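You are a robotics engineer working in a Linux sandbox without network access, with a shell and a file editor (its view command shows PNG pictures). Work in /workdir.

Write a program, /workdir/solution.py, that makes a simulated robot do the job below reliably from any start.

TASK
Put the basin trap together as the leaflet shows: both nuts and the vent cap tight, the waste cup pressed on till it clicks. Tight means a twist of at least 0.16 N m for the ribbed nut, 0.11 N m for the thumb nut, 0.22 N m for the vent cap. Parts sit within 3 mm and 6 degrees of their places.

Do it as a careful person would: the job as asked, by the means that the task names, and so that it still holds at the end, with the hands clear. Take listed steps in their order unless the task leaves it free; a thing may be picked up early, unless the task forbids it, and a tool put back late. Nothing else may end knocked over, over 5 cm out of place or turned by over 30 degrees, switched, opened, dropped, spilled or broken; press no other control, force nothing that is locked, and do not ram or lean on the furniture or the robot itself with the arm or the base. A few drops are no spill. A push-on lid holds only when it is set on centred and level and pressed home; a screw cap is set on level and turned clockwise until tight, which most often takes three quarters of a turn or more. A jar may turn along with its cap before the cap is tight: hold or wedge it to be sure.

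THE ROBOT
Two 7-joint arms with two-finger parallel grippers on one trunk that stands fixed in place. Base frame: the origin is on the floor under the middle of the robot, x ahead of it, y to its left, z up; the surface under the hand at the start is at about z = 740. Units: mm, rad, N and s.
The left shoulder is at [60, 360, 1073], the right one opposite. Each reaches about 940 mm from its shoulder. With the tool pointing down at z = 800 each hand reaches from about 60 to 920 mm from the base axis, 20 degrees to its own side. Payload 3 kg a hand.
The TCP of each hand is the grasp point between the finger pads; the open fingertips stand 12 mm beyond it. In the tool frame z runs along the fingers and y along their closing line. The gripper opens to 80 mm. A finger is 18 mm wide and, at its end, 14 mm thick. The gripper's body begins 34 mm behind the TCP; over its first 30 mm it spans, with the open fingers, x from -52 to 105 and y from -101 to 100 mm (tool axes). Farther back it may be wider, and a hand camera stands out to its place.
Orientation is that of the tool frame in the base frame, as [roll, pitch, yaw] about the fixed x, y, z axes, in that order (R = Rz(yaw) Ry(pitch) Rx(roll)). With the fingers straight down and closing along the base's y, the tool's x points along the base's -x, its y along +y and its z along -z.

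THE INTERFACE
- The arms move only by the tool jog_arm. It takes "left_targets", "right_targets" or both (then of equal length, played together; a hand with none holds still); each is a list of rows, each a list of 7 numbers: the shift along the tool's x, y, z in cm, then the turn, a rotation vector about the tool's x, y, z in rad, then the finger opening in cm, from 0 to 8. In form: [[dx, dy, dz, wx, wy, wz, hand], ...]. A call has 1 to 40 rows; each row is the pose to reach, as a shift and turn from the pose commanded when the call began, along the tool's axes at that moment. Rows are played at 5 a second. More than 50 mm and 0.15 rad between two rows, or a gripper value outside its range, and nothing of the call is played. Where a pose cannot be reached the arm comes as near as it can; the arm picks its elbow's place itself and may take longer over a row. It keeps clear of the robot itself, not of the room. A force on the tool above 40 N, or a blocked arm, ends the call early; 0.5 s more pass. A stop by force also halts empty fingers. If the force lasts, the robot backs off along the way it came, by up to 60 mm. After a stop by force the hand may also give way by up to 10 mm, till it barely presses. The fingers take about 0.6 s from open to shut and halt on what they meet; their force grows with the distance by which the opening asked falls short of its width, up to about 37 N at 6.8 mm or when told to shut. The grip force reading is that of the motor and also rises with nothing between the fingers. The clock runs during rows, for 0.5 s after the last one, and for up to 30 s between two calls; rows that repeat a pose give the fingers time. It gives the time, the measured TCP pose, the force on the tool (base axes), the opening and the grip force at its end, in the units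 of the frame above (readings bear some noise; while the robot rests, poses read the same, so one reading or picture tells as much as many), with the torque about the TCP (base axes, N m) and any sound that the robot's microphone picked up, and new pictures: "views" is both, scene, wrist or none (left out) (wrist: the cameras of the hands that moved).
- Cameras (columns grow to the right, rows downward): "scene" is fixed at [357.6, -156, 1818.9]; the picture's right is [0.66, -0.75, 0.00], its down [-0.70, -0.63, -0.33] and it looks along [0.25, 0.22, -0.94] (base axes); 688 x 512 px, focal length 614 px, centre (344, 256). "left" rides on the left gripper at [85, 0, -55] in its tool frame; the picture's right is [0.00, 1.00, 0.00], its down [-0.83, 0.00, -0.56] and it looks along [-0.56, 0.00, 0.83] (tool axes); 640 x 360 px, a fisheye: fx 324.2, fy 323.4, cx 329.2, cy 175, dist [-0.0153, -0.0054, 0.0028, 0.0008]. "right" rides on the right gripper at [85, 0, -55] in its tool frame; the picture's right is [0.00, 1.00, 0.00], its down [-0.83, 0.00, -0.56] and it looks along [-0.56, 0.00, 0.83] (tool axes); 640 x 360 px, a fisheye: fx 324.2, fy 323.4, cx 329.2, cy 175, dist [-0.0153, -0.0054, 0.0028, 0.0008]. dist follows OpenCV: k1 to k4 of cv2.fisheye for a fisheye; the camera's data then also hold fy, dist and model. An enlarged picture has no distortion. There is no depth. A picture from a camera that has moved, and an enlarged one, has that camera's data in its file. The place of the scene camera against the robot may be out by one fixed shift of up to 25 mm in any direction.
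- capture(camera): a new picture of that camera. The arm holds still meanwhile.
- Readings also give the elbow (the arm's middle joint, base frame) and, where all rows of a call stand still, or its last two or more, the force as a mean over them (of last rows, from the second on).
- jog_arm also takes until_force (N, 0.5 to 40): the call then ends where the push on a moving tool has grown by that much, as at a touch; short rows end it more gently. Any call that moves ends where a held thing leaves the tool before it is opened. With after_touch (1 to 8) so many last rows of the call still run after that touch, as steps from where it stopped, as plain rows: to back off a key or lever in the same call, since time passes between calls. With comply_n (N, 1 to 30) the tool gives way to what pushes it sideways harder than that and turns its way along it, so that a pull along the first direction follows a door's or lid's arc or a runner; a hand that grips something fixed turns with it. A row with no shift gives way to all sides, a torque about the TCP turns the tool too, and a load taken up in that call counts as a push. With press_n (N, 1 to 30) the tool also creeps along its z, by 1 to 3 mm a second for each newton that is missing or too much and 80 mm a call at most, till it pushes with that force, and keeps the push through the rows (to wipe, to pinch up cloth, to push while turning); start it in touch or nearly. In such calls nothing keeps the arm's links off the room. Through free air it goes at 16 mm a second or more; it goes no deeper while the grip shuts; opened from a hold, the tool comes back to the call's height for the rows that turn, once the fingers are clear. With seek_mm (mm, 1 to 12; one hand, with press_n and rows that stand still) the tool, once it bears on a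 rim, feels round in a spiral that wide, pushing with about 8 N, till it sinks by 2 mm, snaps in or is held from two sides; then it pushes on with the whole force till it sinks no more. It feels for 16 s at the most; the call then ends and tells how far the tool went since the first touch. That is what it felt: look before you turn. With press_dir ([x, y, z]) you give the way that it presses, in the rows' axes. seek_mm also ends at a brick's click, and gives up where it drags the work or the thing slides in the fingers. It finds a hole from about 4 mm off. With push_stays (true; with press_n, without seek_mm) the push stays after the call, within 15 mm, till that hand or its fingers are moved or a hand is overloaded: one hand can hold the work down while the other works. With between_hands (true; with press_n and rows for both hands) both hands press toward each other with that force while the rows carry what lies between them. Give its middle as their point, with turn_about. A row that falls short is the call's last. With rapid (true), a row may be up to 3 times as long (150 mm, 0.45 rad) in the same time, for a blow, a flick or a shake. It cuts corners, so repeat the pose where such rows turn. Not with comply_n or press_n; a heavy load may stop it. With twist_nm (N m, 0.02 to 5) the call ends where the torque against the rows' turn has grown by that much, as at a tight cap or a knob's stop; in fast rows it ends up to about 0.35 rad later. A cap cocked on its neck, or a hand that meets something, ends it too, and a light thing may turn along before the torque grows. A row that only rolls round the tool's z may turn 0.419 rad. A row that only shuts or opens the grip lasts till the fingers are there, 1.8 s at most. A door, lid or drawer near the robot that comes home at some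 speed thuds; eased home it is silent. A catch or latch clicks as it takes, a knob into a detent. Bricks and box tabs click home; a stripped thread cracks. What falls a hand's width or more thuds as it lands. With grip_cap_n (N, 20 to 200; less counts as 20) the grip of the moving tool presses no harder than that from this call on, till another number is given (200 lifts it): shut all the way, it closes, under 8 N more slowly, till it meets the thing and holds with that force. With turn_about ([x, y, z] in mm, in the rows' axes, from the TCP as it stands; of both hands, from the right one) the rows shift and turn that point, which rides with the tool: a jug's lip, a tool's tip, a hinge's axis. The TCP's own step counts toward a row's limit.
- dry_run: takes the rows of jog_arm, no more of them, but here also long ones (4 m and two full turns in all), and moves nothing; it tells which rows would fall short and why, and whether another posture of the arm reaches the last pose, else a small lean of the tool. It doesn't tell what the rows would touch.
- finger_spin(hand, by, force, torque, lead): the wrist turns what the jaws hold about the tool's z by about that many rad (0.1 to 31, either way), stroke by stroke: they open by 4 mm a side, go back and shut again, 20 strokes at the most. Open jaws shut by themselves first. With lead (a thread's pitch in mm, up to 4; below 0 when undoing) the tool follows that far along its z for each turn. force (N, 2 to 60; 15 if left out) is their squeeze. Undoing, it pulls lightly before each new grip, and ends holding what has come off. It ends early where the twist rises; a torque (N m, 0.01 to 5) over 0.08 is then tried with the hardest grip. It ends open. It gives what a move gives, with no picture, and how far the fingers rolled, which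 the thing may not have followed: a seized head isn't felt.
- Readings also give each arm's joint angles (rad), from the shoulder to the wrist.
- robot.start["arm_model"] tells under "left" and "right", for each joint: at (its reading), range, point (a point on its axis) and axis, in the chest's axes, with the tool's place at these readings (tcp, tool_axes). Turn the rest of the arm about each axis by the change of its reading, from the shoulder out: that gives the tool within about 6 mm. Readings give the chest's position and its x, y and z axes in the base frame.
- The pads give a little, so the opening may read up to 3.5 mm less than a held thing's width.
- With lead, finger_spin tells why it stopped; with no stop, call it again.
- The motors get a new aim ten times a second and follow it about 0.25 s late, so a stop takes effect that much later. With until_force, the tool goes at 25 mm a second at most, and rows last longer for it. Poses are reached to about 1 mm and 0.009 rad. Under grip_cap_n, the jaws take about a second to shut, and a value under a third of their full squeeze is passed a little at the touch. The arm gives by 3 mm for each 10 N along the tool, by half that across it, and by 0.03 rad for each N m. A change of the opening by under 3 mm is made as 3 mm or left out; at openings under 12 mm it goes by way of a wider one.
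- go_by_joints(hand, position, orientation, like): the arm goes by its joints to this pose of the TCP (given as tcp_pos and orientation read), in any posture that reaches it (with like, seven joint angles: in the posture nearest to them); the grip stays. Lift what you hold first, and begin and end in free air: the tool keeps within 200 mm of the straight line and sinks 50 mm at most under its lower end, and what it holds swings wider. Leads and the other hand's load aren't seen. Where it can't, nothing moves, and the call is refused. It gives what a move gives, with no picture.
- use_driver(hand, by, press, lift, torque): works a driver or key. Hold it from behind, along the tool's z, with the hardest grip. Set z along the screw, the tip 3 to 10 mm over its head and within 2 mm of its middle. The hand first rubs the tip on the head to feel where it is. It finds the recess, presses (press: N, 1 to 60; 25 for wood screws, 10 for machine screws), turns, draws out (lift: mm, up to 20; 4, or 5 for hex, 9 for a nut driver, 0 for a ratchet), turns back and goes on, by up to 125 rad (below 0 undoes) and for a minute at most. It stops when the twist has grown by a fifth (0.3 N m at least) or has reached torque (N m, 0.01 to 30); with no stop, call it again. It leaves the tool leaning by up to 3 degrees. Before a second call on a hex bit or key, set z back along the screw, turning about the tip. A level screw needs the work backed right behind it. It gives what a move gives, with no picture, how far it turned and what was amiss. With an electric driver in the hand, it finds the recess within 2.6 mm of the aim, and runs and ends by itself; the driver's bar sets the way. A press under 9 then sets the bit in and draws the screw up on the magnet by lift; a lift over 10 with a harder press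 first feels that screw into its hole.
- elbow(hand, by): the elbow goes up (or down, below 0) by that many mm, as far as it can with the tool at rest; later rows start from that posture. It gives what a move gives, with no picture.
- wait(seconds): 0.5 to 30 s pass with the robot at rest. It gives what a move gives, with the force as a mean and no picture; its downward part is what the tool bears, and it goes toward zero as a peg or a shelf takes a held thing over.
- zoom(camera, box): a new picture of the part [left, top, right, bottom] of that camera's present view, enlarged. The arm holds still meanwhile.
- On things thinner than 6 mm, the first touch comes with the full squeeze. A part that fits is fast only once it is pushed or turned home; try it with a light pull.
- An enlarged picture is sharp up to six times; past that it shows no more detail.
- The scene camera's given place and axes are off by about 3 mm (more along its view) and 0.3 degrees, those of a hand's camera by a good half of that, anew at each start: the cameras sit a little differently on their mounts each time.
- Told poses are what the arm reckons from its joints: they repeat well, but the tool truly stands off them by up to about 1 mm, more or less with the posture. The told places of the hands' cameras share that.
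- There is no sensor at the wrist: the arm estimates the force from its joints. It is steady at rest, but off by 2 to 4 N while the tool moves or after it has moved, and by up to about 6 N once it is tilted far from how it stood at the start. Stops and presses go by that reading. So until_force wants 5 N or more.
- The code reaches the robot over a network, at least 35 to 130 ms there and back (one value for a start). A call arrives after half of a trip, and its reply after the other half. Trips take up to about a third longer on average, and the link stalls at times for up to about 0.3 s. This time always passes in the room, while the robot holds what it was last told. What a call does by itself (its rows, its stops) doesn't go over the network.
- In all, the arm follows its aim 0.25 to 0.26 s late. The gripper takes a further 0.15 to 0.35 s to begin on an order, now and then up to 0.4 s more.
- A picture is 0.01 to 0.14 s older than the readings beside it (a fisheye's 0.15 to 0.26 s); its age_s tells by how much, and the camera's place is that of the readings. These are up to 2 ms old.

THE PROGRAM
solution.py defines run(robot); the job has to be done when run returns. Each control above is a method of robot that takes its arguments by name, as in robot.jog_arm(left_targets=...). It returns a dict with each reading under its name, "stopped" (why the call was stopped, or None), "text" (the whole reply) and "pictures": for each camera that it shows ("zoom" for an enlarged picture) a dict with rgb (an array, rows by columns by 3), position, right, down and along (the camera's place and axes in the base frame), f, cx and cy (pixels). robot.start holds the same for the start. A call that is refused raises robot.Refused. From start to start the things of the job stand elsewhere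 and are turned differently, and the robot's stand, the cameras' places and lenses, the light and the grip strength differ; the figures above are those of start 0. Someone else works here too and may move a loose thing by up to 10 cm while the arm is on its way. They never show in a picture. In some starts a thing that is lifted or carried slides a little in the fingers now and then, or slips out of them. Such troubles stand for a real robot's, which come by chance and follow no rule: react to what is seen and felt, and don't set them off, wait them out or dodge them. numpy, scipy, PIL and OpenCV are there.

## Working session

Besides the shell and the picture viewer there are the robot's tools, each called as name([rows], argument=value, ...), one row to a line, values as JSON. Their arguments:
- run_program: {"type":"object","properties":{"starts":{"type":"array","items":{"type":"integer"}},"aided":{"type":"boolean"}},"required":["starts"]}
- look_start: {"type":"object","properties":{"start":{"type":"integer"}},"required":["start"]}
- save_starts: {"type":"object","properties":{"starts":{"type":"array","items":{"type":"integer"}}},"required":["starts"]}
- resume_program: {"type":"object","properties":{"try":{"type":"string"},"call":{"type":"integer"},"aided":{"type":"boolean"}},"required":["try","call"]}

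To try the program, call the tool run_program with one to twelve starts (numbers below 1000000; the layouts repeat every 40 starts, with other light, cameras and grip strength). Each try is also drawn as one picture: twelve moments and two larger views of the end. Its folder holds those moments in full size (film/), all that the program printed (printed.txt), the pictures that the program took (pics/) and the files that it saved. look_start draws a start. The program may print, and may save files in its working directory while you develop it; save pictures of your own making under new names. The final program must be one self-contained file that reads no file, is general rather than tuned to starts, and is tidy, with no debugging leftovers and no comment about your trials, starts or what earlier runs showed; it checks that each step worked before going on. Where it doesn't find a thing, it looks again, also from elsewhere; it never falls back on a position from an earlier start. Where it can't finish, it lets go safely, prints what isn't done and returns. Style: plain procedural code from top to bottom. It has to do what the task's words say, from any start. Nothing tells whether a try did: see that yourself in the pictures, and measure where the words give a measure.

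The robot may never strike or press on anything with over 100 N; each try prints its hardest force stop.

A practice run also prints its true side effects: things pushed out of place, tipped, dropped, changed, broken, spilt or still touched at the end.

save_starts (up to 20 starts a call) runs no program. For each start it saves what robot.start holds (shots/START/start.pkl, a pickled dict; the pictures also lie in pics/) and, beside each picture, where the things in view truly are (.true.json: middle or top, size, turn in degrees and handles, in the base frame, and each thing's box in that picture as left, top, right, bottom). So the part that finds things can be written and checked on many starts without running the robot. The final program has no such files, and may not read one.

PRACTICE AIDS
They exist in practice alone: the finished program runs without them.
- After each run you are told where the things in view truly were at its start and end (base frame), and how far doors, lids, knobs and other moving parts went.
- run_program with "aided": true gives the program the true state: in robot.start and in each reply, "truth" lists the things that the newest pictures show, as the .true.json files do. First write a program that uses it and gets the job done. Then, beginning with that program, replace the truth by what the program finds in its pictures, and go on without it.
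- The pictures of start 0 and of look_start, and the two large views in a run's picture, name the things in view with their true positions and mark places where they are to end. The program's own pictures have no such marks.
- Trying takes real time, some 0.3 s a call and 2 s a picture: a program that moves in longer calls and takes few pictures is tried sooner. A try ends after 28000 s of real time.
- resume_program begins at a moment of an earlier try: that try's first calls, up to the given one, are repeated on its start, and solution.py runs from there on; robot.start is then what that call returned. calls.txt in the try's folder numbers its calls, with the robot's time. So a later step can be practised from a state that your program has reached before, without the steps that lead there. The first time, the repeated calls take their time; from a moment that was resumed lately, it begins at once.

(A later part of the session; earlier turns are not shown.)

```bash
cd /workdir && cat src/80*.py; cat dev/log.py dev/mk.sh dev/rs.sh dev/ed.py dev/util.py dev/t_grip.py; grep -n "def home_of" -A14 data/src_v1/*.py;  grep -n "def at_turn_of" -A14 data/src_v1/*.py
```

```text
# ---------------------------------------------------------------- putting together

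def set_on(robot, hand, name):
    """Lowers the part that a hand holds onto its neck, as far as it goes without force."""
    arm, step = ARMS[hand], STEPS[name]
    rim, guide = PARTS[step.neck][0], PARTS[step.guide][0]
    axes = easiest(over_neck(hand, name, PARTS))[2]
    aim = np.r_[guide[:2], rim[2] + step.clear]
    travel(robot, hand, aim + UP * 40 - axes @ arm['holds']['foot'], axes)
    for nudge in ((0, 0, 0), (0, 0, 0), (1.2, 0, 0), (-1.2, 0, 0), (0, 1.2, 0), (0, -1.2, 0)):
        check_load(robot, hand)
        if name not in RINGS and angle_between(load_pose(hand)[1], UP) > 0.04:
            axes = swing(load_pose(hand)[1], UP) @ arm['axes']
            move(robot, hand, aim + UP * 40 - axes @ arm['holds']['foot'], axes, rest=3)
        seen, _, share = measure(robot, hand, step.guide, guide, depth=0.3, above=HEIGHT[step.guide] - 25)
        if share > 0.65:
            aim[:2] = seen[:2]
        at = aim + axes @ (nudge - arm['holds']['foot'])
        move(robot, hand, at + UP * 3, axes, step=10, rest=2)
        move(robot, hand, at + UP * (step.set_on - step.clear - 2), axes, step=4, until_force=6)
        if load_pose(hand)[0][2] < rim[2] + step.set_on + 1.8:
            return
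        move(robot, hand, at + UP * 40, axes, step=10, rest=3)
    raise Trouble(f'the {TITLE[name]} does not go on')


def press_down(robot, hand, name, axes, opening, height, force):
    """Presses with both fingertips on a part, whose face is to end at this height."""
    at = np.r_[PARTS[STEPS[name].guide][0][:2], height + FINGERTIP]
    over = np.r_[at[:2], max(at[2] + 25, ARMS[hand]['at'][2])]
    move(robot, hand, over, axes, opening, rest=4)
    move(robot, hand, at - UP * (1 + 0.6 * force), axes, step=3, until_force=force)
    move(robot, hand, over, axes, step=10)


def in_place(robot, hand, name):
    """Tells whether a part sits where it belongs, and if so notes that."""
    home = home_of(name)
    travel(robot, *viewpoint(name, home, hand), 80)
    foot, axis, share = measure(robot, hand, name, home, depth=5, tilt=0.15, above=HEIGHT[name] - 35)
    good = share > 0.6 and np.abs(foot - home).max() < 2.8 and angle_between(axis, UP) < 0.08
    if good:
        top = foot + axis * HEIGHT[name]
        eye = hand_camera(hand)['position']
        top = eye + (top - eye) * (home[2] + HEIGHT[name] - eye[2]) / (top[2] - eye[2])
        PARTS[name] = np.r_[top[:2], home[2]], UP
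    return good


def spin_tight(robot, hand, name, **lead):
    """Turns a part clockwise until the twist has risen to well over what counts as tight."""
    for _ in range(5):
        reply = note(robot.finger_spin(hand=hand, by=20, force=25, torque=TWIST[name], **lead))
        ARMS[hand]['opening'] = ARMS[hand]['width']
        if 'twist' in (reply['stopped'] or ''):
            return
        if reply['stopped']:
            break
    raise Trouble(f'the {TITLE[name]} does not get tight')


def screw_nut(robot, hand):
    """The pipe keeps the palm from following the nut down, so the last turns are made with the fingertips."""
    arm = ARMS[hand]
    arm['holds'] = None
    note(robot.finger_spin(hand=hand, by=3, force=25, torque=TWIST['nut'], lead=3))
    axes = tool_axes(easy_yaw(hand, arm['at']))
    move(robot, hand, axes=axes, opening=open_for('nut'), rest=2)
    move(robot, hand, arm['at'] - UP * 10, axes, step=2, until_force=5)
    spin_tight(robot, hand, 'nut')


def side_holds(hand, other):
    """Ways for a hand to come level at the waste cup while the other one works over it: poses, joints and ease."""
    cup = PARTS['cup'][0] + UP * 17
    frames = np.repeat([tool_axes(yaw, 1.5) for yaw in np.radians(np.arange(-120, 25, 6))], 60, 0)
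    low, high = ARMS[hand]['model']['range'].T
    joints = np.random.default_rng(0).uniform(low + 0.3, high - 0.3, (len(frames), 7))
    over = cup[None] + UP * 55, tool_axes(easy_yaw(other, cup))[None]
    working = arm_points(other, elbow_up(other, *over)[0], np.zeros((0, 3)))[0, ::20] + UP * 30
    field, merit, path = heights(PARTS, [n for n in STEPS if STEPS[n].neck == 'inlet']), np.full(len(frames), 0.7), []
    for back, up in ((0, 0), (70, 0), (70, 90), (70, 180), (70, 260)):
        ats = cup - back * frames[..., 2] + UP * up
        joints, leeway = solve_joints(hand, ats, frames, joints)
        kept = room(arm_points(hand, joints, tool_points(60)), field, TABLE)
        merit = np.minimum(merit, np.minimum(leeway, 0.1 + kept / 20 - (kept < 3)))
        if not path:
            links = chain(hand, joints)[0]
            links = links[:, 3:4] + np.linspace(0, 1, 5)[:, None] * (links[:, 4:5] - links[:, 3:4])
            merit = np.minimum(merit, np.linalg.norm(links[:, :, None] - working, axis=3).min((1, 2)) / 150 - 0.8)
            merit = np.minimum(merit, np.where(links[:, 0, 1] * ARMS[hand]['shoulder'][1] > 0, np.abs(links[:, 0, 1]), 0) / 300 - 0.4)
        path.append(ats)
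        good = merit > 0.1
        frames, joints, merit, path = frames[good], joints[good], merit[good], [ats[good] for ats in path]
        if not good.any():
            return []
    near = np.linalg.norm(joints - ARMS[hand]['joints'], axis=1)
    return [([ats[k] for ats in path], frames[k], joints[k], merit[k]) for k in np.argsort(0.03 * near - merit)[:4]]


def go_by_joints(robot, hand, at, axes, joints):
    angles = Rotation.from_matrix(axes).as_euler('xyz')
    note(robot.go_by_joints(hand=hand, position=(at - ARMS[hand]['bias']).tolist(), orientation=angles.tolist(), like=joints.tolist()))


def hold_cup(robot, hand, path, axes, joints):
    """Takes the waste cup from the side, so that it can't turn."""
    arm = ARMS[hand]
    go_by_joints(robot, hand, path[-1], axes, joints)
    arm['steadies'] = path, axes
    stopped = move(robot, hand, path[1], axes, 62, step=20, rest=2)['stopped']
    stopped = stopped or move(robot, hand, path[0], axes, step=5, rest=2, until_force=8)['stopped']
    if stopped or np.linalg.norm(arm['at'] - path[0]) > 3:
        raise Trouble(f'the {hand} hand does not get at the waste cup')
    move(robot, hand, path[0], axes, 0, rest=5, grip_cap_n=200)
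    if abs(arm['width'] - 40) > 3:
        raise Trouble(f'the {hand} hand has no hold on the waste cup')


def leave_cup(robot, hand):
    arm = ARMS[hand]
    path, axes = arm.pop('steadies')
    move(robot, hand, opening=62, rest=5)
    move(robot, hand, np.r_[path[1][:2], arm['at'][2]], axes, step=10)
    move(robot, hand, path[-1], axes, step=20)
    at, axes = resting_pose(hand)
    at = at + UP * 60
    go_by_joints(robot, hand, at, axes, elbow_up(hand, at[None], axes[None])[0][0])


def screw_thumb_nut(robot):
    """The cup and its pipe turn freely, so one hand holds the cup while the other turns the nut."""
    for hand, holder in (('right', 'left'), ('left', 'right')):
        holds = easiest(over_neck(hand, 'thumb', PARTS)) and side_holds(holder, hand)
        if holds:
            break
    else:
        raise Trouble('the waste cup can not be held')
    for each in ARMS:
        park(robot, each)
    try:
        hold_cup(robot, holder, *holds[0][:3])
        foot = np.r_[PARTS['cup'][0][:2], PARTS['inlet'][0][2] + STEPS['thumb'].set_on]
        axes = tool_axes(easy_yaw(hand, foot))
        travel(robot, hand, foot + UP * 60, axes, 80)
        foot, _, share = measure(robot, hand, 'thumb', foot, sideways=4, depth=4)
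        if share < 0.6:
            raise Trouble('the thumb nut is not on its stud')
        at = grip_place('thumb', foot, axes)
        move(robot, hand, at + UP * 20, axes, open_for('thumb'), rest=3)
        move(robot, hand, at, axes, step=4, rest=2, until_force=8)
        spin_tight(robot, hand, 'thumb', lead=1)
    finally:
        move(robot, hand, opening=max(ARMS[hand]['width'], 40), rest=4)
        park(robot, hand)
        if 'steadies' in ARMS[holder]:
            leave_cup(robot, holder)
    return hand


def mount(robot, name):
    """Does one step of the leaflet and checks it."""
    hand = fetch(robot, name)
    arm, home = ARMS[hand], home_of(name)
    set_on(robot, hand, name)
    HEARD.clear()
    if name == 'nut':
        screw_nut(robot, hand)
    if name == 'cap':
        arm['holds'] = None
        spin_tight(robot, hand, name, lead=3)
    let_go(robot, hand, 35)
    PARTS[name] = home, UP
    if name == 'thumb':
        hand = screw_thumb_nut(robot)
    if name == 'cup':
        for _ in range(3):
            if not HEARD:
                press_down(robot, hand, name, arm['axes'], 43.5, home[2] + 39.2, 38)
        if not HEARD:
            raise Trouble('the waste cup does not click')
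    if not in_place(robot, hand, name):
        if name in RINGS:
            for yaw in (0, 1.57):
                press_down(robot, hand, name, tool_axes(easy_yaw(hand, home) + yaw), 2 * BORE[name] + 2, home[2] + HEIGHT[name], 6)
        if not in_place(robot, hand, name):
            raise forget(name)
    MOUNTED.append(name)


def clear_away(robot):
    """Stands whatever a hand still holds on the table."""
    for hand, arm in ARMS.items():
        if arm['holds']:
            name = arm['holds']['name']
            for spot in free_spots(name, arm['at'])[:40]:
                down = easiest(grips(hand, name, spot, PARTS, [0]))
                if down:
                    put_down(robot, hand, spot, down[2])
                    break


def run(robot):
    read_start(robot)
    try:
        survey(robot)
        for hand in ARMS:
            calibrate(robot, hand)
        measure_necks(robot)
        for name in STEPS:
            if name in PARTS and not straight_grip(name, PARTS[name][0], at_turn_of(name)):
                try:
                    bring(robot, name, at_turn_of(name))
                except Trouble as trouble:
                    print(f'Trying again later: {trouble}.')
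                    clear_away(robot)
        for name in STEPS:
            for attempt in range(5):
                try:
                    mount(robot, name)
                    break
                except Trouble as trouble:
                    print(f'Trying again: {trouble}.')
                    clear_away(robot)
            else:
                raise Trouble(f'the {TITLE[name]} could not be mounted')
    except (Trouble, robot.Refused) as trouble:
        print(f'Giving up: {trouble}. Not mounted:', ', '.join(TITLE[name] for name in STEPS if name not in MOUNTED))
    for hand in ARMS:
        park(robot, hand)


# ---- development only
import pickle as _pk, time as _tm, sys as _sys, traceback as _tb
np.set_printoptions(suppress=True,linewidth=250,precision=2)
_N={'inlet pipe':'pipe','blue washer':'washer','red ring':'ring','valve seat':'seat','valve float':'float','black gasket':'gasket','strainer':'strainer','drain cover':'cover','ribbed nut':'nut','vent cap':'cap','waste cup':'cup','thumb nut':'thumb'}
_T={}; _c=[0,0,0.0]; _f=open('log.txt','w')
def _log(*a): print('[%d t%.0f]'%(_c[0],_c[2]),*a,file=_f); _f.flush()
def _who():
    fr=_sys._getframe(2); n=[]
    while fr and len(n)<2:
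        x=fr.f_code.co_name
        if x not in('follow','move','pass_over','close_up','measure','call','<lambda>','fit_part','wrapped'): n.append(x)
        fr=fr.f_back
    return '<'.join(n)
class _Spy:
    def __init__(s,r): s.r=r; s.start=r.start; s.Refused=r.Refused
    def __getattr__(s,name):
        fn=getattr(s.r,name)
        def call(**k):
            try: r=fn(**k)
            except s.r.Refused as e: _log(name,'REFUSED',e); raise
            _c[0]+=1; _c[2]=r.get('time_s',_c[2])
            for t in r.get('truth',[]) or []:
                if t['name'] in _N: _T[_N[t['name']]]=(_c[0],t)
            if name in('zoom','capture'): return r
            h=k.get('hand') or ('left' if 'left_targets' in k else 'right')
            extra=[l[:160] for l in r['text'].split('\n') if not l.startswith(('left_','right_','chest','time_s','stops so far','left joints','right joints','truth'))]
            extra=['TOUCH' if 'changed by as much' in e else e for e in extra]
            opts={a:b for a,b in k.items() if a in('until_force','by','lead','torque','press_n')}
            if extra or opts or name!='jog_arm' or 'travel' not in _who():
                _log(_who(),name if name!='jog_arm' else '',h[0],np.array(r[h+'_tcp_pos']),'w',r[h+'_width'],'F',np.array(r[h+'_ft_force']),opts or '',extra or '')
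            return r
        return call
def overlay(pic,name,foot,axis,above=-12,stack=(),text=''):
    im=pic['rgb'].copy(); Fm=swing(UP,axis)
    if 'hidden' in pic: im[pic['hidden']>0]=im[pic['hidden']>0]//2+np.uint8([60,0,0])
    P,T,W=visible_edges(name,(pic['position']-foot)@Fm,above,stack)
    for (u,v),w in zip(project(pic,foot+P@Fm.T),W):
        if abs(u)<5000 and abs(v)<5000: cv2.circle(im,(int(round(u)),int(round(v))),2,(255,0,255) if w==1 else (0,255,255),-1)
    cv2.putText(im,text,(5,30),0,1,(255,255,0),2)
    return im
_fit=fit_part
def fit_part(picture,name,foot,axis=UP,sideways=6.0,**k):
    f,a,q=_fit(picture,name,foot,axis,sideways,**k); _c[1]+=1; who=_who().split('<')[0]
    cv2.imwrite('fit_%03d_%s.jpg'%(_c[1],name),overlay(picture,name,f,a,k.get('above',-12),k.get('stack',()),'%d %s %s %.2f'%(_c[1],name,who,q))[...,::-1],[1,80])
    p=dict(picture); p['rgb']=cv2.imencode('.jpg',p['rgb'],[1,97,cv2.IMWRITE_JPEG_SAMPLING_FACTOR,cv2.IMWRITE_JPEG_SAMPLING_FACTOR_444])[1]; p['hidden']=cv2.imencode('.png',p['hidden'])[1]
    _pk.dump(dict(pic=p,name=name,foot=foot,axis=axis,sideways=sideways,k=k,out=(f,a,q),who=who),open('fit_%03d_%s.pkl'%(_c[1],name),'wb'))
    h=min(ARMS,key=lambda h:np.linalg.norm(ARMS[h]['at']-picture['position'])); R=ARMS[h]['axes']
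    tr=_T.get(name); tr=' true %s tilt %s'%(tr[1]['centre'],tr[1]['tilt']) if tr and tr[0]==_c[0] else ''
    _log('  FIT',_c[1],who,name,f,'d(tool)',np.round((f-foot)@R,1),'tilt',np.round(np.degrees(a@R)[:2],1),'%.2f'%q,tr)
    return f,a,q
_as_view=as_view; _v=[0]
def as_view(picture,at,axes,width):
    _v[0]+=1; p=dict(picture,rgb=cv2.imencode('.png',picture['rgb'])[1]); _pk.dump((p,at,axes,width),open('view_%03d.pkl'%_v[0],'wb'))
    cv2.imwrite('view_%03d.jpg'%_v[0],picture['rgb'][...,::-1]); return _as_view(picture,at,axes,width)
def _state(): return _pk.dumps(dict(ARMS=ARMS,FIXTURES=FIXTURES,PARTS=PARTS,LAST_SEEN=LAST_SEEN,MOUNTED=MOUNTED,BARE=np.packbits(BARE)))
def _wrap(name,after=None):
    fn=globals()[name]
    def wrapped(*a,**k):
        tag=' '.join(x for x in a if isinstance(x,str)); _log('==',name,tag)
        if name in('mount','screw_thumb_nut'): open('state_%d.pkl'%_c[0],'wb').write(_state())
        try: r=fn(*a,**k)
        except Trouble as t: _log('!! TROUBLE in',name,t); raise
        if after: _log('  ->',after(r,*a))
        return r
    globals()[name]=wrapped
_wrap('mount'); _wrap('bring',lambda r,*a:r); _wrap('search'); _wrap('screw_thumb_nut')
_wrap('calibrate',lambda r,robot,h:ARMS[h]['lens_shift'])
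_wrap('survey',lambda r,*a:{n:(p[0][:2].round().tolist(),round(float(p[1]),2)) for n,p in FIXTURES.items()})
_wrap('find_parts',lambda r,*a:' '.join('%s%s%.2f%s'%(n,v[0].round().astype(int).tolist(),v[2],'' if v[1][2]>.99 else ' axis %s'%v[1]) for n,v in r.items()))
_run=run
def run(robot):
    t=_tm.time()
    try: _run(_Spy(robot))
    except Exception: _log(_tb.format_exc()); raise
    _log('END mounted',len(MOUNTED),'real %.0f s cpu %.0f s'%(_tm.time()-t,_tm.process_time()))
#!/bin/bash
# dev build: src + logging (+ extra file given as argument); 'final' = src only
cd /workdir
if [ "$1" = final ]; then cat src/*.py > solution.py; else cat src/*.py $1 dev/log.py > solution.py; fi
python3 -m py_compile solution.py && python3 -m pyflakes solution.py 2>/dev/null
#!/bin/bash
# dev/rs.sh TRY CALL [TRY CALL ...] < extra : dev build with those states inlined; extra defines run() and calls restore(robot)
cd /workdir
python3 - "$@" > /tmp/extra.py <<'PY'
import sys,base64,zlib
a=sys.argv[1:]
b=[(int(c),base64.b64encode(zlib.compress(open('/workdir/runs/%s/state_%s.pkl'%(t,c),'rb').read())).decode()) for t,c in zip(a[::2],a[1::2])]
print('''
def restore(robot):
    import pickle,base64,zlib
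    all_=[(c,pickle.loads(zlib.decompress(base64.b64decode(b)))) for c,b in %r]
    c,s=min(all_,key=lambda cs:sum(np.linalg.norm(cs[1]['ARMS'][h]['at']-robot.start[h+'_tcp_pos']) for h in ARMS if h+'_tcp_pos' in robot.start))
    for h in ARMS: ARMS[h].update(s['ARMS'][h])
    FIXTURES.update(s['FIXTURES']); PARTS.update(s['PARTS']); LAST_SEEN.update(s['LAST_SEEN']); MOUNTED.extend(s['MOUNTED'])
    BARE[:]=np.unpackbits(s['BARE'])[:BARE.size].reshape(BARE.shape)>0
    note(robot.start); _c[0]=c
'''%b)
PY
cat >> /tmp/extra.py
dev/mk.sh /tmp/extra.py
def sub(path, old, new):
    import glob
    path=glob.glob('/workdir/src/%s*'%path)[0] if len(path)==2 else path
    s=open(path).read()
    assert s.count(old)==1, (path, s.count(old), old)
    open(path,'w').write(s.replace(old,new))
def redef(path, name, new):
    """replace the top-level function name by the text new"""
    import glob, re
    path=glob.glob('/workdir/src/%s*'%path)[0]
    s=open(path).read()
    m=re.search(r'^def %s\(.*?(?=^\S|\Z)'%name, s[s.index('def %s('%name):].replace('def %s('%name,'def %s('%name,1), re.S|re.M)
    a=s.index('def %s('%name); rest=s[a+4:]; e=re.search(r'^\S',rest[rest.index('\n'):],re.M)
    b=a+4+rest.index('\n')+e.start() if e else len(s)
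    open(path,'w').write(s[:a]+(new.strip('\n')+'\n\n\n' if new.strip() else '')+s[b:])
import json, numpy as np, glob, os
from PIL import Image
def load(path):
    path=path.replace('.png','').replace('.json','')
    d=json.load(open(path+'.json'))
    d={k:(np.array(v) if isinstance(v,list) else v) for k,v in d.items()}
    d['rgb']=np.array(Image.open(path+'.png').convert('RGB'))
    return d
def montage(ims,out,cols,size=None):
    import cv2
    if size: ims=[cv2.resize(i,(size,int(i.shape[0]*size/i.shape[1])),interpolation=cv2.INTER_AREA) for i in ims]
    h=max(i.shape[0] for i in ims); w=max(i.shape[1] for i in ims)
    S=np.zeros((h*((len(ims)+cols-1)//cols),w*min(cols,len(ims)),3),np.uint8)
    for k,i in enumerate(ims): S[(k//cols)*h:(k//cols)*h+i.shape[0],(k%cols)*w:(k%cols)*w+i.shape[1]]=i if i.ndim==3 else i[...,None]
    Image.fromarray(S).save(out)
def lib(upto='99'):
    ns={}
    for f in sorted(glob.glob('/workdir/src/*.py')):
        if os.path.basename(f)[:2]<=upto: exec(compile(open(f).read(),f,'exec'),ns)
    return ns
def sdata(i):
    import pickle, cv2
    d=pickle.load(open('/workdir/data/survey_%d.pkl'%i,'rb'))
    for p in d['pics']: p['rgb']=cv2.imdecode(p['rgb'],1)
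    return d
NAMES={'inlet pipe':'pipe','blue washer':'washer','red ring':'ring','valve seat':'seat','valve float':'float','black gasket':'gasket','strainer':'strainer','drain cover':'cover','ribbed nut':'nut','vent cap':'cap','waste cup':'cup','thumb nut':'thumb','ribbed board':'board','leaflet':'leaflet'}
import sys,time,pickle; sys.path.insert(0,'dev')
from util import *; import cv2
L=lib('70'); globals().update(L)
np.set_printoptions(suppress=True,linewidth=220,precision=2)
class R: start=pickle.load(open('shots/11/start.pkl','rb'))
read_start(R)
FX=pickle.load(open('data/fixtures.pkl','rb'))
def fake_take(robot,name,hand,at,axes): print('[bring %s %s lean %.2f'%(name,hand,-np.arcsin(axes[2,0])),end=' ')
def fake_put(robot,hand,spot,axes): print('->',spot[:2],']',end=' '); PARTS[cur]=spot,UP
L['take']=fake_take; L['put_down']=fake_put
for i in [int(a) for a in sys.argv[1:]]:
    d=sdata(i); T={NAMES[k]:t for k,t in d['truth'].items()}; t0=time.time()
    views=[as_view(p,p['at'],p['axes'],80) for p in d['pics']]; FIXTURES.update(FX[i]); PARTS.clear()
    BARE[:] = from_above(views, ['table'], TABLE) > 0.6
    for n in STEPS: PARTS[n]=np.r_[T[n]['centre'][:2],T[n]['foot_top_z'][0]],UP
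    PARTS['inlet'], PARTS['vent'] = ((rim, UP) for rim in placed('trap', [(0, 45, 125), (0, -45, 145)]))
    print(i,FIXTURES['trap'][0][:2],end=': ')
    for cur in STEPS:
        W=at_turn_of(cur); g=straight_grip(cur,PARTS[cur][0],W)
        if not g:
            if not bring(None,cur,W): print('[%s NO WAY now]'%cur,end=' ')
        else:
            h,at,ax=g; j,sp=elbow_up(h,at[None],ax[None]); rm=room(arm_points(h,j,tool_points(open_for(cur)+4)),heights(W,[cur]),PARTS[cur][0][2])
            print('%s:%s%s'%(cur[:4],h[0],'' if rm[0]>=9 and sp[0]>15 else '(room %d spare %d)'%(rm[0],sp[0])),end=' ')
    print('%.0fs'%(time.time()-t0))
data/src_v1/70_take.py:158:def home_of(name):
data/src_v1/70_take.py-159-    return PARTS[STEPS[name].neck][0] + UP * STEPS[name].home
data/src_v1/70_take.py-160-
data/src_v1/70_take.py-161-
data/src_v1/70_take.py-162-def at_turn_of(name):
data/src_v1/70_take.py-163-    """How the parts will stand when this one's turn has come."""
data/src_v1/70_take.py-164-    before = list(STEPS)[:list(STEPS).index(name)]
data/src_v1/70_take.py-165-    return {**PARTS, **{other: (home_of(other), UP) for other in before}}
data/src_v1/70_take.py-166-
data/src_v1/70_take.py-167-
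data/src_v1/70_take.py:162:def at_turn_of(name):
data/src_v1/70_take.py-163-    """How the parts will stand when this one's turn has come."""
data/src_v1/70_take.py-164-    before = list(STEPS)[:list(STEPS).index(name)]
data/src_v1/70_take.py-165-    return {**PARTS, **{other: (home_of(other), UP) for other in before}}
data/src_v1/70_take.py-166-
data/src_v1/70_take.py-167-
```

```bash
cd /workdir && cut -c1-230 runs/024_start17/log.txt | sed -n 1,175p
```

```text
[0 t0] == survey 
[32 t51] == find_parts 
[32 t51]   -> pipe[411, 466, 740]0.60 washer[750, 164, 757]0.57 nut[453, 259, 740]0.58 ring[743, 402, 757]0.57 seat[663, -302, 740]0.63 float[415, 73, 740]0.68 cap[419, -398, 740]0.73 cup[597, 223, 740]0.67 gasket[747, 243, 757]0.
[32 t51]   -> {'trap': ([588.0, -28.0], 0.0), 'board': ([741.0, 281.0], 0.03), 'leaflet': ([840.0, -142.0], 0.21)}
[32 t51] == calibrate left
[37 t66]   FIT 1 calibrate inlet [591.64  13.15 861.13] d(tool) [-2.2 -4.9  3.9] tilt [0.2 0.1] 0.91 
[40 t71]   FIT 2 calibrate inlet [589.12  11.9  861.62] d(tool) [-5.2  0.   3.4] tilt [-0.2 -0.1] 0.93 
[43 t76]   FIT 3 calibrate inlet [588.59  14.26 861.77] d(tool) [0.4 2.8 3.2] tilt [-0.1 -0.1] 0.95 
[43 t76]   -> [ 1.39  0.97 -3.49]
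[43 t76] == calibrate right
[51 t91]   FIT 4 calibrate vent [593.4  -73.94 889.92] d(tool) [ 5.5  0.1 -4.9] tilt [ 0.3 -0. ] 0.99 
[54 t96]   FIT 5 calibrate vent [590.44 -78.07 889.53] d(tool) [ 4.2 -3.8 -4.5] tilt [0.3 0.1] 0.99 
[57 t101]   FIT 6 calibrate vent [586.59 -74.31 889.79] d(tool) [ 0.8 -1.8 -4.8] tilt [ 0.3 -0.2] 0.97 
[57 t101]   -> [-3.24  1.22  4.75]
[63 t114]   FIT 7 measure_necks inlet [590.26  13.45 865.5 ] d(tool) [-3.9  1.5 -0.5] tilt [-0.1  0.3] 0.89 
[67 t118]   FIT 8 measure_necks vent [590.1  -77.05 885.88] d(tool) [-4.2  1.7 -0.9] tilt [-0.1  0.1] 0.97 
[73 t132]   FIT 9 measure_necks inlet [590.06  15.13 864.24] d(tool) [-1.6  0.5  0.8] tilt [-0.2 -0.1] 0.94 
[73 t132] == mount pipe
[79 t147]   FIT 10 take pipe [410.44 465.38 739.52] d(tool) [ 0.2 -0.8  0.5] tilt [-0.1  0.1] 0.99  true [410.0, 467.0, 782.0] tilt 0
[80 t149] take<fetch  l [410.3 465.  845. ] w 46.0 F [-1.   0.3  1.5]  
[81 t151] take<fetch  l [410.1 465.3 814.1] w 46.0 F [-0.9 -0.6  2.3] {'until_force': 8} 
[82 t153] take<fetch  l [410.6 465.4 814.3] w 31.2 F [-0.9 -0.9  1.1]  
[83 t154] take<fetch  l [410.9 465.5 839.2] w 31.2 F [-0.7 -1.5 -0.1]  
[87 t161]   FIT 11 check_load pipe [592.18  12.99 905.54] d(tool) [-0.6  0.9  0.5] tilt [-0.1 -0.2] 0.82  true [592.0, 15.0, 949.0] tilt 0
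[88 t161]   FIT 12 set_on inlet [590.2   13.83 865.66] d(tool) [ 0.4  0.  -0.7] tilt [0.  0.1] 0.85 
[89 t164] set_on<mount  l [589.5  14.5 942.6] w 31.2 F [-0.9 -2.2  2.4]  
[90 t166] set_on<mount  l [589.6  13.8 909.3] w 31.2 F [ 0.1 -1.7  3.4] {'until_force': 6} ['TOUCH']
[91 t169] let_go<mount  l [589.6  13.8 909.3] w 44.1 F [ 0.  -1.6  3. ]  
[92 t170] let_go<mount  l [589.   13.7 944.1] w 44.1 F [-0.3 -1.   0.3]  
[96 t174]   FIT 13 in_place pipe [589.89  13.46 834.62] d(tool) [ 0.1 -0.4 -0.1] tilt [0.  0.2] 0.90  true [590.0, 15.0, 877.0] tilt 0
[96 t174] == mount washer
[99 t179]   FIT 14 take washer [750.12 162.72 755.92] d(tool) [-1.2 -0.5  1.1] tilt [ 0.1 -0.2] 0.99  true [750.0, 165.0, 761.0] tilt 0
[100 t181] take<fetch  l [764.9 171.2 785.5] w 15.2 F [-1.  -1.8  1.3]  
[101 t183] take<fetch  l [765.9 171.2 769. ] w 15.2 F [-0.8 -1.4  2.3] {'until_force': 5} ['TOUCH']
[102 t184] take<fetch  l [766.  170.9 770. ] w 15.2 F [-0.9 -1.6  0.5]  
[103 t186] take<fetch  l [765.  171.6 770.8] w 5.3 F [-0.9 -1.4  0.1]  
[104 t187] take<fetch  l [764.8 171.5 795.7] w 5.3 F [-0.1 -2.5 -0.8]  
[108 t193]   FIT 15 check_load washer [589.36  11.44 959.47] d(tool) [-1.  -0.5  0.6] tilt [-0.4  0.4] 0.99  true [589.0, 13.0, 964.0] tilt 1
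[109 t193]   FIT 16 set_on pipe [589.73  13.33 834.48] d(tool) [-0.1 -0.   0. ] tilt [-0.1 -0.5] 0.93  true [590.0, 15.0, 877.0] tilt 0
[110 t195] set_on<mount  l [606.7  18.9 936.6] w 5.3 F [-1.8 -2.2  0.7]  
[111 t196] set_on<mount  l [607.7  18.1 932.2] w 5.3 F [-1.6 -2.   1.4] {'until_force': 6} ['TOUCH']
[112 t198] let_go<mount  l [607.1  18.8 932.3] w 18.2 F [-0.8 -2.   1.8]  
[113 t200] let_go<mount  l [607.6  17.7 967.5] w 18.2 F [-0.5 -1.4 -1.2]  
[116 t203]   FIT 17 in_place washer [589.31  14.06 864.51] d(tool) [ 0.8 -0.8  0.5] tilt [0.2 0. ] 0.98  true [589.0, 16.0, 869.0] tilt 0
[116 t203] == mount nut
[120 t209]   FIT 18 take nut [452.86 256.82 739.96] d(tool) [-1.8 -1.2  0.1] tilt [-0.2 -0.1] 0.87  true [453.0, 258.0, 753.0] tilt 0
[121 t211] take<fetch  l [452.9 256.5 785.6] w 66.1 F [-1.1 -1.6  1.4]  
[122 t213] take<fetch  l [452.7 257.3 769.6] w 66.1 F [-1.  -1.2  1.6] {'until_force': 8} 
[123 t215] take<fetch  l [453.2 256.8 769.1] w 50.2 F [-0.6 -1.4  1.2]  
[124 t216] take<fetch  l [452.6 257.8 793.9] w 50.2 F [-1.8 -2.2 -1.2]  
[128 t222]   FIT 19 check_load nut [589.93  12.68 960.11] d(tool) [-1.   0.2  0.2] tilt [ 0.1 -0.1] 0.80  true [590.0, 15.0, 973.0] tilt 1
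[129 t222]   FIT 20 set_on pipe [589.36  13.92 834.63] d(tool) [ 0.6 -0.3 -0.1] tilt [-0.1  0.3] 0.92  true [589.0, 15.0, 877.0] tilt 0
[130 t224] set_on<mount  l [589.6  14.  951.7] w 50.2 F [-0.7 -1.4  2.8]  
[131 t228] set_on<mount  l [589.3  14.3 889.9] w 50.2 F [-2.7 -3.7  6.4] {'until_force': 6} 
[132 t236] screw_nut<mount finger_spin l [589.6  16.  887.8] w 76.0 F [-0.1 -1.3  2. ] {'by': 3, 'torque': 0.3, 'lead': 3} ['fingers rolled: 3.002', 'strokes: 2']
[133 t241] screw_nut<mount  l [590.   16.  887.5] w 65.7 F [-2.1 -0.8  1.5]  
[134 t242] screw_nut<mount  l [588.8  15.8 888.1] w 65.7 F [ 0.2 -1.5  1.3]  
[135 t244] screw_nut<mount  l [589.   15.5 885.6] w 65.7 F [-0.4 -2.3  1.9] {'until_force': 5} ['TOUCH']
[136 t320] spin_tight<screw_nut finger_spin l [589.7  14.5 885.5] w 65.4 F [ 0.  -0.9  0.2] {'by': 20, 'torque': 0.3} ['fingers rolled: 18.012', 'strokes: 8', 'stopped: the twist at the wrist rose to the torque asked for']
[137 t322] let_go<mount  l [589.7  14.5 885.4] w 78.7 F [-0.1 -0.8  0.3]  
[138 t324] let_go<mount  l [589.4  14.6 920.9] w 78.7 F [-0.3 -2.2 -1.1]  
[142 t329]   FIT 21 in_place nut [590.19  13.34 851.23] d(tool) [-0.1 -0.1  0.3] tilt [ 0.5 -0.1] 0.81  true [590.0, 15.0, 864.0] tilt 0
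[142 t329] == mount ring
[146 t337]   FIT 22 take ring [742.35 402.6  756.18] d(tool) [0.9 0.  0.8] tilt [0.1 0.2] 0.99  true [742.0, 404.0, 759.0] tilt 0
[147 t338] take<fetch  l [755.4 418.2 784.1] w 16.0 F [-1.8 -1.4  1.2]  
[148 t340] take<fetch  l [755.6 417.4 768.9] w 16.0 F [-1.7 -2.3  1.6] {'until_force': 5} ['TOUCH']
[149 t342] take<fetch  l [755.6 417.  769.6] w 16.0 F [-0.2 -2.7  1. ]  
[150 t344] take<fetch  l [755.6 418.1 770.9] w 5.3 F [-0.4 -2.4  0.9]  
[151 t345] take<fetch  l [755.8 417.2 794.9] w 5.3 F [-0.8 -0.9  0.4]  
[155 t352]   FIT 23 check_load ring [590.95 -77.86 924.72] d(tool) [-1.   0.8  0.2] tilt [-0.9  0.8] 0.99  true [591.0, -76.0, 928.0] tilt 1
[156 t352]   FIT 24 set_on vent [590.08 -76.74 885.44] d(tool) [ 0.3  0.  -0.4] tilt [-0.3  0. ] 0.90 
[157 t355] set_on<mount  l [609.3 -73.2 902.1] w 5.3 F [ 0.5 -0.2  1.5]  
[158 t356] set_on<mount  l [609.8 -73.9 897.9] w 5.3 F [-1.5  0.7  5.6] {'until_force': 6} 
[159 t358] let_go<mount  l [609.8 -74.  897.9] w 16.3 F [-1.2 -0.3  1.6]  
[160 t360] let_go<mount  l [609.3 -73.6 931.4] w 16.3 F [-0.2 -1.8 -0.9]  
[163 t363]   FIT 25 in_place ring [590.45 -76.87 867.38] d(tool) [ 0.1  0.4 -0.4] tilt [0.  0.4] 0.83  true [591.0, -75.0, 870.0] tilt 0
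[163 t363] == mount seat
[169 t377]   FIT 26 take seat [ 661.45 -303.93  738.85] d(tool) [ 2.5 -0.   1.1] tilt [-0.3 -0. ] 0.98  true [662.0, -302.0, 752.0] tilt 0
[170 t379] take<fetch  r [ 661.2 -301.5  783.8] w 46.0 F [1.6 0.9 0.1]  
[171 t380] take<fetch  r [ 661.2 -302.7  767.5] w 46.0 F [1.1 0.6 0. ] {'until_force': 8} 
[172 t382] take<fetch  r [ 661.7 -302.3  767.6] w 30.8 F [1.  0.4 0.2]  
[173 t383] take<fetch  r [ 660.7 -302.   793. ] w 30.8 F [ 1.5 -1.   0.5]  
[177 t389]   FIT 27 check_load seat [591.19 -76.8  923.33] d(tool) [-0.7 -0.5  1.4] tilt [0.1 0. ] 0.96  true [591.0, -75.0, 936.0] tilt 0
[178 t389]   FIT 28 set_on vent [590.33 -76.03 884.65] d(tool) [-1.   0.1  0.4] tilt [-0.  -0.1] 0.90 
[179 t391] set_on<mount  r [589.6 -74.1 917. ] w 30.8 F [1.4 0.5 2.3]  
[180 t393] set_on<mount  r [590.2 -74.3 899.6] w 30.8 F [0.2 0.3 2.4] {'until_force': 6} ['TOUCH']
[181 t395] let_go<mount  r [590.2 -74.3 899.6] w 43.7 F [0.4 0.3 2.2]  
[182 t396] let_go<mount  r [590.3 -74.9 934.7] w 43.7 F [ 0.8 -0.1  0.3]  
[186 t400]   FIT 29 in_place seat [590.18 -76.5  871.56] d(tool) [-0.5  0.1 -0.9] tilt [ 0.1 -0.3] 0.89  true [590.0, -74.0, 883.0] tilt 0
[186 t400] == mount float
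[192 t413]   FIT 30 take float [415.26  71.69 740.38] d(tool) [-1.3  0.1 -0.4] tilt [0.2 0.3] 1.00  true [415.0, 73.0, 756.0] tilt 0
[193 t415] take<fetch  l [415.2  72.2 792.8] w 44.8 F [-0.2 -1.2  0.8]  
[194 t417] take<fetch  l [415.8  71.4 774.2] w 25.8 F [-1.1 -0.7  3.4] {'until_force': 8} 
[195 t418] take<fetch  l [415.3  71.5 774.3] w 11.0 F [-0.5 -0.7  2.7]  
[196 t420] take<fetch  l [415.3  71.6 799.7] w 11.0 F [-0.6 -2.1 -0.4]  
[200 t425]   FIT 31 check_load float [591.33 -76.04 933.17] d(tool) [-0.1  0.5  0.4] tilt [-0.  -0.3] 1.00  true [591.0, -74.0, 950.0] tilt 0
[201 t425]   FIT 32 set_on seat [590.17 -75.42 872.38] d(tool) [ 0.4 -0.2 -1.7] tilt [-0.2  0. ] 0.86  true [590.0, -74.0, 883.0] tilt 0
[202 t428] set_on<mount  l [589.5 -74.9 931.1] w 11.0 F [-0.5 -2.7  2.2]  
[203 t430] set_on<mount  l [590.1 -75.9 909.1] w 11.0 F [-1.3 -2.4  2.7] {'until_force': 6} ['TOUCH']
[204 t432] let_go<mount  l [590.1 -75.9 909.1] w 23.9 F [-1.4 -2.2  2.6]  
[205 t434] let_go<mount  l [589.7 -75.9 944.2] w 23.9 F [ 0.1 -0.7 -1.1]  
[209 t437]   FIT 33 in_place float [590.39 -75.25 876.51] d(tool) [ 1.8  0.5 -2.5] tilt [-0.3  0.4] 0.96  true [590.0, -74.0, 891.0] tilt 0
[209 t437] == mount cap
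[215 t451]   FIT 34 take cap [ 419.85 -398.49  738.52] d(tool) [-0.4 -0.9  1.5] tilt [0.4 0.1] 0.99  true [419.0, -397.0, 761.0] tilt 0
[216 t453] take<fetch  r [ 419.5 -397.2  801.2] w 60.8 F [2.1 1.  1.9]  
[217 t455] take<fetch  r [ 419.9 -396.8  774. ] w 60.8 F [1.6 2.  1.7] {'until_force': 8} 
[218 t456] take<fetch  r [ 419.5 -396.9  774.5] w 46.0 F [1.3 1.6 0.9]  
[219 t458] take<fetch  r [ 419.7 -396.8  798.8] w 46.0 F [0.8 0.4 0.3]  
[223 t464]   FIT 35 check_load cap [589.75 -76.02 946.7 ] d(tool) [ 0.1 -0.3  1. ] tilt [0.1 0.3] 0.98  true [589.0, -75.0, 969.0] tilt 0
[224 t464]   FIT 36 set_on seat [590.13 -76.68 872.11] d(tool) [ 1.   0.  -1.4] tilt [0.1 0.5] 0.89  true [590.0, -74.0, 883.0] tilt 0
[225 t466] set_on<mount  r [589.5 -74.1 945.9] w 46.0 F [-0.6 -0.3  2.4]  
[226 t468] set_on<mount  r [589.7 -75.5 916.4] w 46.0 F [0.1 2.  2.5] {'until_force': 6} 
[227 t536] spin_tight<mount finger_spin r [590.  -74.8 908.7] w 69.5 F [1.7 0.1 1.9] {'by': 20, 'torque': 0.36, 'lead': 3} ['fingers rolled: 17.802', 'strokes: 7']
[228 t560] spin_tight<mount finger_spin r [590.1 -74.8 908.9] w 68.4 F [0.4 0.1 0.1] {'by': 20, 'torque': 0.36, 'lead': 3} ['fingers rolled: 0.733', 'strokes: 2', 'stopped: the twist at the wrist rose to the torque asked for']
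[229 t563] let_go<mount  r [590.1 -74.8 908.9] w 80.2 F [0.5 0.3 0.2]  
[230 t564] let_go<mount  r [590.  -75.1 943.9] w 80.2 F [ 2.7  1.5 -0.4]  
[233 t568]   FIT 37 in_place cap [590.16 -75.87 871.51] d(tool) [-1.2  0.3  1.5] tilt [0.3 0.4] 0.97  true [590.0, -75.0, 894.0] tilt 0
[233 t568] == mount cup
[239 t580]   FIT 38 take cup [595.5  221.7  740.34] d(tool) [-0.3 -2.  -0.3] tilt [0.2 0.2] 0.96  true [596.0, 223.0, 774.0] tilt 0
[240 t582] take<fetch  l [595.6 221.5 827.6] w 71.1 F [-0.7 -0.8  1.8]  
[241 t586] take<fetch  l [595.7 221.5 780.1] w 71.1 F [-2.1 -0.8  2.3] {'until_force': 8} 
[242 t588] take<fetch  l [594.9 221.7 781.2] w 54.7 F [-1.5 -0.8  1.5]  
[243 t589] take<fetch  l [595.6 221.9 804.7] w 54.7 F [-0.1 -1.7 -0.6]  
[247 t594]   FIT 39 check_load cup [589.53  12.67 960.89] d(tool) [ 0.2 -0.3 -1.2] tilt [-0.3  0.4] 0.93  true [590.0, 14.0, 995.0] tilt 0
[248 t594]   FIT 40 set_on pipe [590.11  13.05 834.54] d(tool) [-0.4  0.3 -0. ] tilt [-0.1 -0. ] 0.91  true [590.0, 15.0, 877.0] tilt 0
[249 t597] set_on<mount  l [590.2  13.5 962.6] w 54.7 F [-1.1 -2.2  2.1]  
[250 t598] set_on<mount  l [590.8  12.8 941.3] w 54.7 F [-0.6 -0.7  6. ] {'until_force': 6} 
[251 t600] let_go<mount  l [590.   13.3 939.5] w 67.6 F [-0.4 -1.1  2.4]  
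[252 t602] let_go<mount  l [590.7  13.2 976.5] w 67.6 F [-0.5 -1.4 -0.4]  
[253 t604] press_down<mount  l [589.9  12.4 976.6] w 43.7 F [-0.2 -1.9  0.4]  
[254 t608] press_down<mount  l [590.7  12.  952. ] w 43.7 F [-0.7 -0.1  4.5] {'until_force': 38} ['heard: snap', 'stops so far: 1, the hardest at 41 N', 'stopped in row 17 (left hand): the force on the tool passed its limit at 41 
[255 t609] press_down<mount  l [590.2  13.8 976.4] w 43.7 F [-1.  -3.  -0.2]  ['stops so far: 1, the hardest at 41 N']
[256 t610] travel<in_place  l [590.   13.4 993.8] w 43.7 F [ 0.2 -2.3 -0.4]  ['stops so far: 1, the hardest at 41 N']
[257 t612] travel<in_place  l [ 590.1   13.9 1012.9] w 79.4 F [-0.3 -0.5  0.1]  ['stops so far: 1, the hardest at 41 N']
[258 t613] travel<in_place  l [ 590.1   13.9 1012.9] w 79.4 F [-0.1 -0.5 -0.2]  ['stops so far: 1, the hardest at 41 N']
[259 t613]   FIT 41 in_place cup [590.66  12.99 900.62] d(tool) [-0.5  0.3 -0.5] tilt [-0.3  0.1] 0.88  true [591.0, 14.0, 934.0] tilt 0
[259 t613] == mount gasket
[260 t617] travel<take  l [765.3 258.4 810.8] w 79.4 F [-1.1 -1.9  1.7]  ['stops so far: 1, the hardest at 41 N']
[261 t619] travel<take  l [766.1 256.4 795.7] w 79.4 F [-0.3 -1.6  1.5]  ['stops so far: 1, the hardest at 41 N']
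[262 t619]   FIT 42 take gasket [747.17 240.71 756.38] d(tool) [-2.  -1.2  0.6] tilt [-0.1 -0.2] 0.99  true [747.0, 242.0, 760.0] tilt 0
[263 t621] take<fetch  l [766.6 254.4 782.9] w 18.2 F [-1.3 -2.2  2.1]  ['stops so far: 1, the hardest at 41 N']
[264 t623] take<fetch  l [767.  254.7 768.8] w 18.2 F [ 0.  -2.5  2.8] {'until_force': 5} ['stops so far: 1, the hardest at 41 N', 'TOUCH']
[265 t624] take<fetch  l [766.4 254.  769.8] w 18.2 F [ 0.2 -1.   1.5]  ['stops so far: 1, the hardest at 41 N']
[266 t626] take<fetch  l [765.8 254.4 770.3] w 8.0 F [ 0.  -2.4  0.1]  ['stops so far: 1, the hardest at 41 N']
[267 t627] take<fetch  l [766.8 254.9 795.2] w 8.0 F [-0.9 -1.1 -0.2]  ['stops so far: 1, the hardest at 41 N']
[268 t628] travel<set_on  l [766.8 254.8 810.1] w 8.0 F [-0.4 -2.5  0.9]  ['stops so far: 1, the hardest at 41 N']
[269 t632] travel<set_on  l [ 613.    20.3 1022.8] w 8.0 F [ 0.3 -0.1  0.4]  ['stops so far: 1, the hardest at 41 N']
[270 t633] travel<set_on  l [ 613.1   17.2 1020.7] w 8.0 F [-0.6 -1.7  1.6]  ['stops so far: 1, the hardest at 41 N']
[271 t633]   FIT 43 check_load gasket [ 590.04   11.09 1006.87] d(tool) [-0.9 -0.7  0.6] tilt [0.1 0.3] 0.99  true [590.0, 13.0, 1011.0] tilt 0
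[272 t633]   FIT 44 set_on cup [590.66  12.63 900.17] d(tool) [ 0.1 -0.1 -0.1] tilt [-0.1  0.1] 0.89  true [591.0, 14.0, 934.0] tilt 0
[273 t636] set_on<mount  l [613.9  18.8 984.3] w 8.0 F [-0.7 -0.6  1. ]  ['stops so far: 1, the hardest at 41 N']
[274 t638] set_on<mount  l [614.4  19.  956.8] w 8.0 F [ 0.1 -1.4  4.4] {'until_force': 6} ['stops so far: 1, the hardest at 41 N']
[275 t640] let_go<mount  l [617.1  19.1 957.2] w 16.0 F [ 0.  -1.1  5.3]  ['stops so far: 1, the hardest at 41 N']
[276 t641] let_go<mount  l [616.2  19.9 989.7] w 16.0 F [-1.3 -1.5 -0.2]  ['stops so far: 1, the hardest at 41 N']
[277 t642] travel<in_place  l [616.   19.7 994.4] w 16.0 F [ 0.5 -1.7 -0.2]  ['stops so far: 1, the hardest at 41 N']
[278 t644] travel<in_place  l [589.6  13.6 994.8] w 80.2 F [ 1.4 -1.9 -0.4]  ['stops so far: 1, the hardest at 41 N']
[279 t645] travel<in_place  l [590.8  13.6 990.1] w 80.2 F [-2.  -1.3  1. ]  ['stops so far: 1, the hardest at 41 N']
[280 t645]   FIT 45 in_place gasket [592.21  13.18 942.16] d(tool) [-0.7  1.8 -2.9] tilt [0.3 5.1] 0.97  true [592.0, 15.0, 945.0] tilt 5
[281 t647] press_down<mount  l [590.6  12.1 990.1] w 44.8 F [-0.6 -1.5  1.8]  ['stops so far: 1, the hardest at 41 N']
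[282 t650] press_down<mount  l [590.9  12.2 958. ] w 44.8 F [ 0.  -1.5  3. ] {'until_force': 6} ['stops so far: 1, the hardest at 41 N', 'TOUCH']
[283 t652] press_down<mount  l [590.6  13.  990.3] w 44.8 F [-1.5 -2.3  0.7]  ['stops so far: 1, the hardest at 41 N']
[284 t656] press_down<mount  l [591.4  12.6 990.5] w 44.8 F [-1.8 -1.3  1.7]  ['stops so far: 1, the hardest at 41 N']
[285 t659] press_down<mount  l [591.3  12.7 957.9] w 44.8 F [ 0.4 -2.1  1.6] {'until_force': 6} ['stops so far: 1, the hardest at 41 N', 'TOUCH']
[286 t660] press_down<mount  l [590.3  11.6 990.9] w 44.8 F [-0.5 -2.3  1. ]  ['stops so far: 1, the hardest at 41 N']
[287 t661] travel<in_place  l [590.3  11.9 993.9] w 44.8 F [-0.1 -1.7 -1. ]  ['stops so far: 1, the hardest at 41 N']
[288 t664] travel<in_place  l [589.9  13.4 994.7] w 79.8 F [-0.3 -1.3  0.9]  ['stops so far: 1, the hardest at 41 N']
[289 t666] travel<in_place  l [590.   13.3 990.7] w 79.8 F [ 0.2 -1.1  1.8]  ['stops so far: 1, the hardest at 41 N']
[290 t666]   FIT 46 in_place gasket [590.91  12.65 939.79] d(tool) [-0.9  0.5 -0.5] tilt [ 0.3 -0.1] 0.94  true [591.0, 14.0, 943.0] tilt 0
[290 t666] == mount strainer
[291 t667] travel<take  l [589.8  13.4 994.1] w 79.8 F [-1.3 -1.2  0. ]  ['stops so far: 1, the hardest at 41 N']
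[292 t671] travel<take  l [743.5 328.7 810.9] w 79.8 F [-0.9 -0.9  0.8]  ['stops so far: 1, the hardest at 41 N']
[293 t672] travel<take  l [743.6 327.7 800.7] w 79.8 F [-1.  -1.3  2.8]  ['stops so far: 1, the hardest at 41 N']
[294 t672]   FIT 47 take strainer [744.85 325.64 756.17] d(tool) [-2.3 -1.   0.8] tilt [-0.1  0.2] 0.91  true [744.0, 327.0, 762.0] tilt 0
[295 t674] take<fetch  l [744.5 325.1 788.5] w 44.8 F [-1.2 -1.1  0.5]  ['stops so far: 1, the hardest at 41 N']
[296 t676] take<fetch  l [745.2 325.5 773.2] w 30.8 F [ 0.7 -1.4  3.9] {'until_force': 8} ['stops so far: 1, the hardest at 41 N']
```

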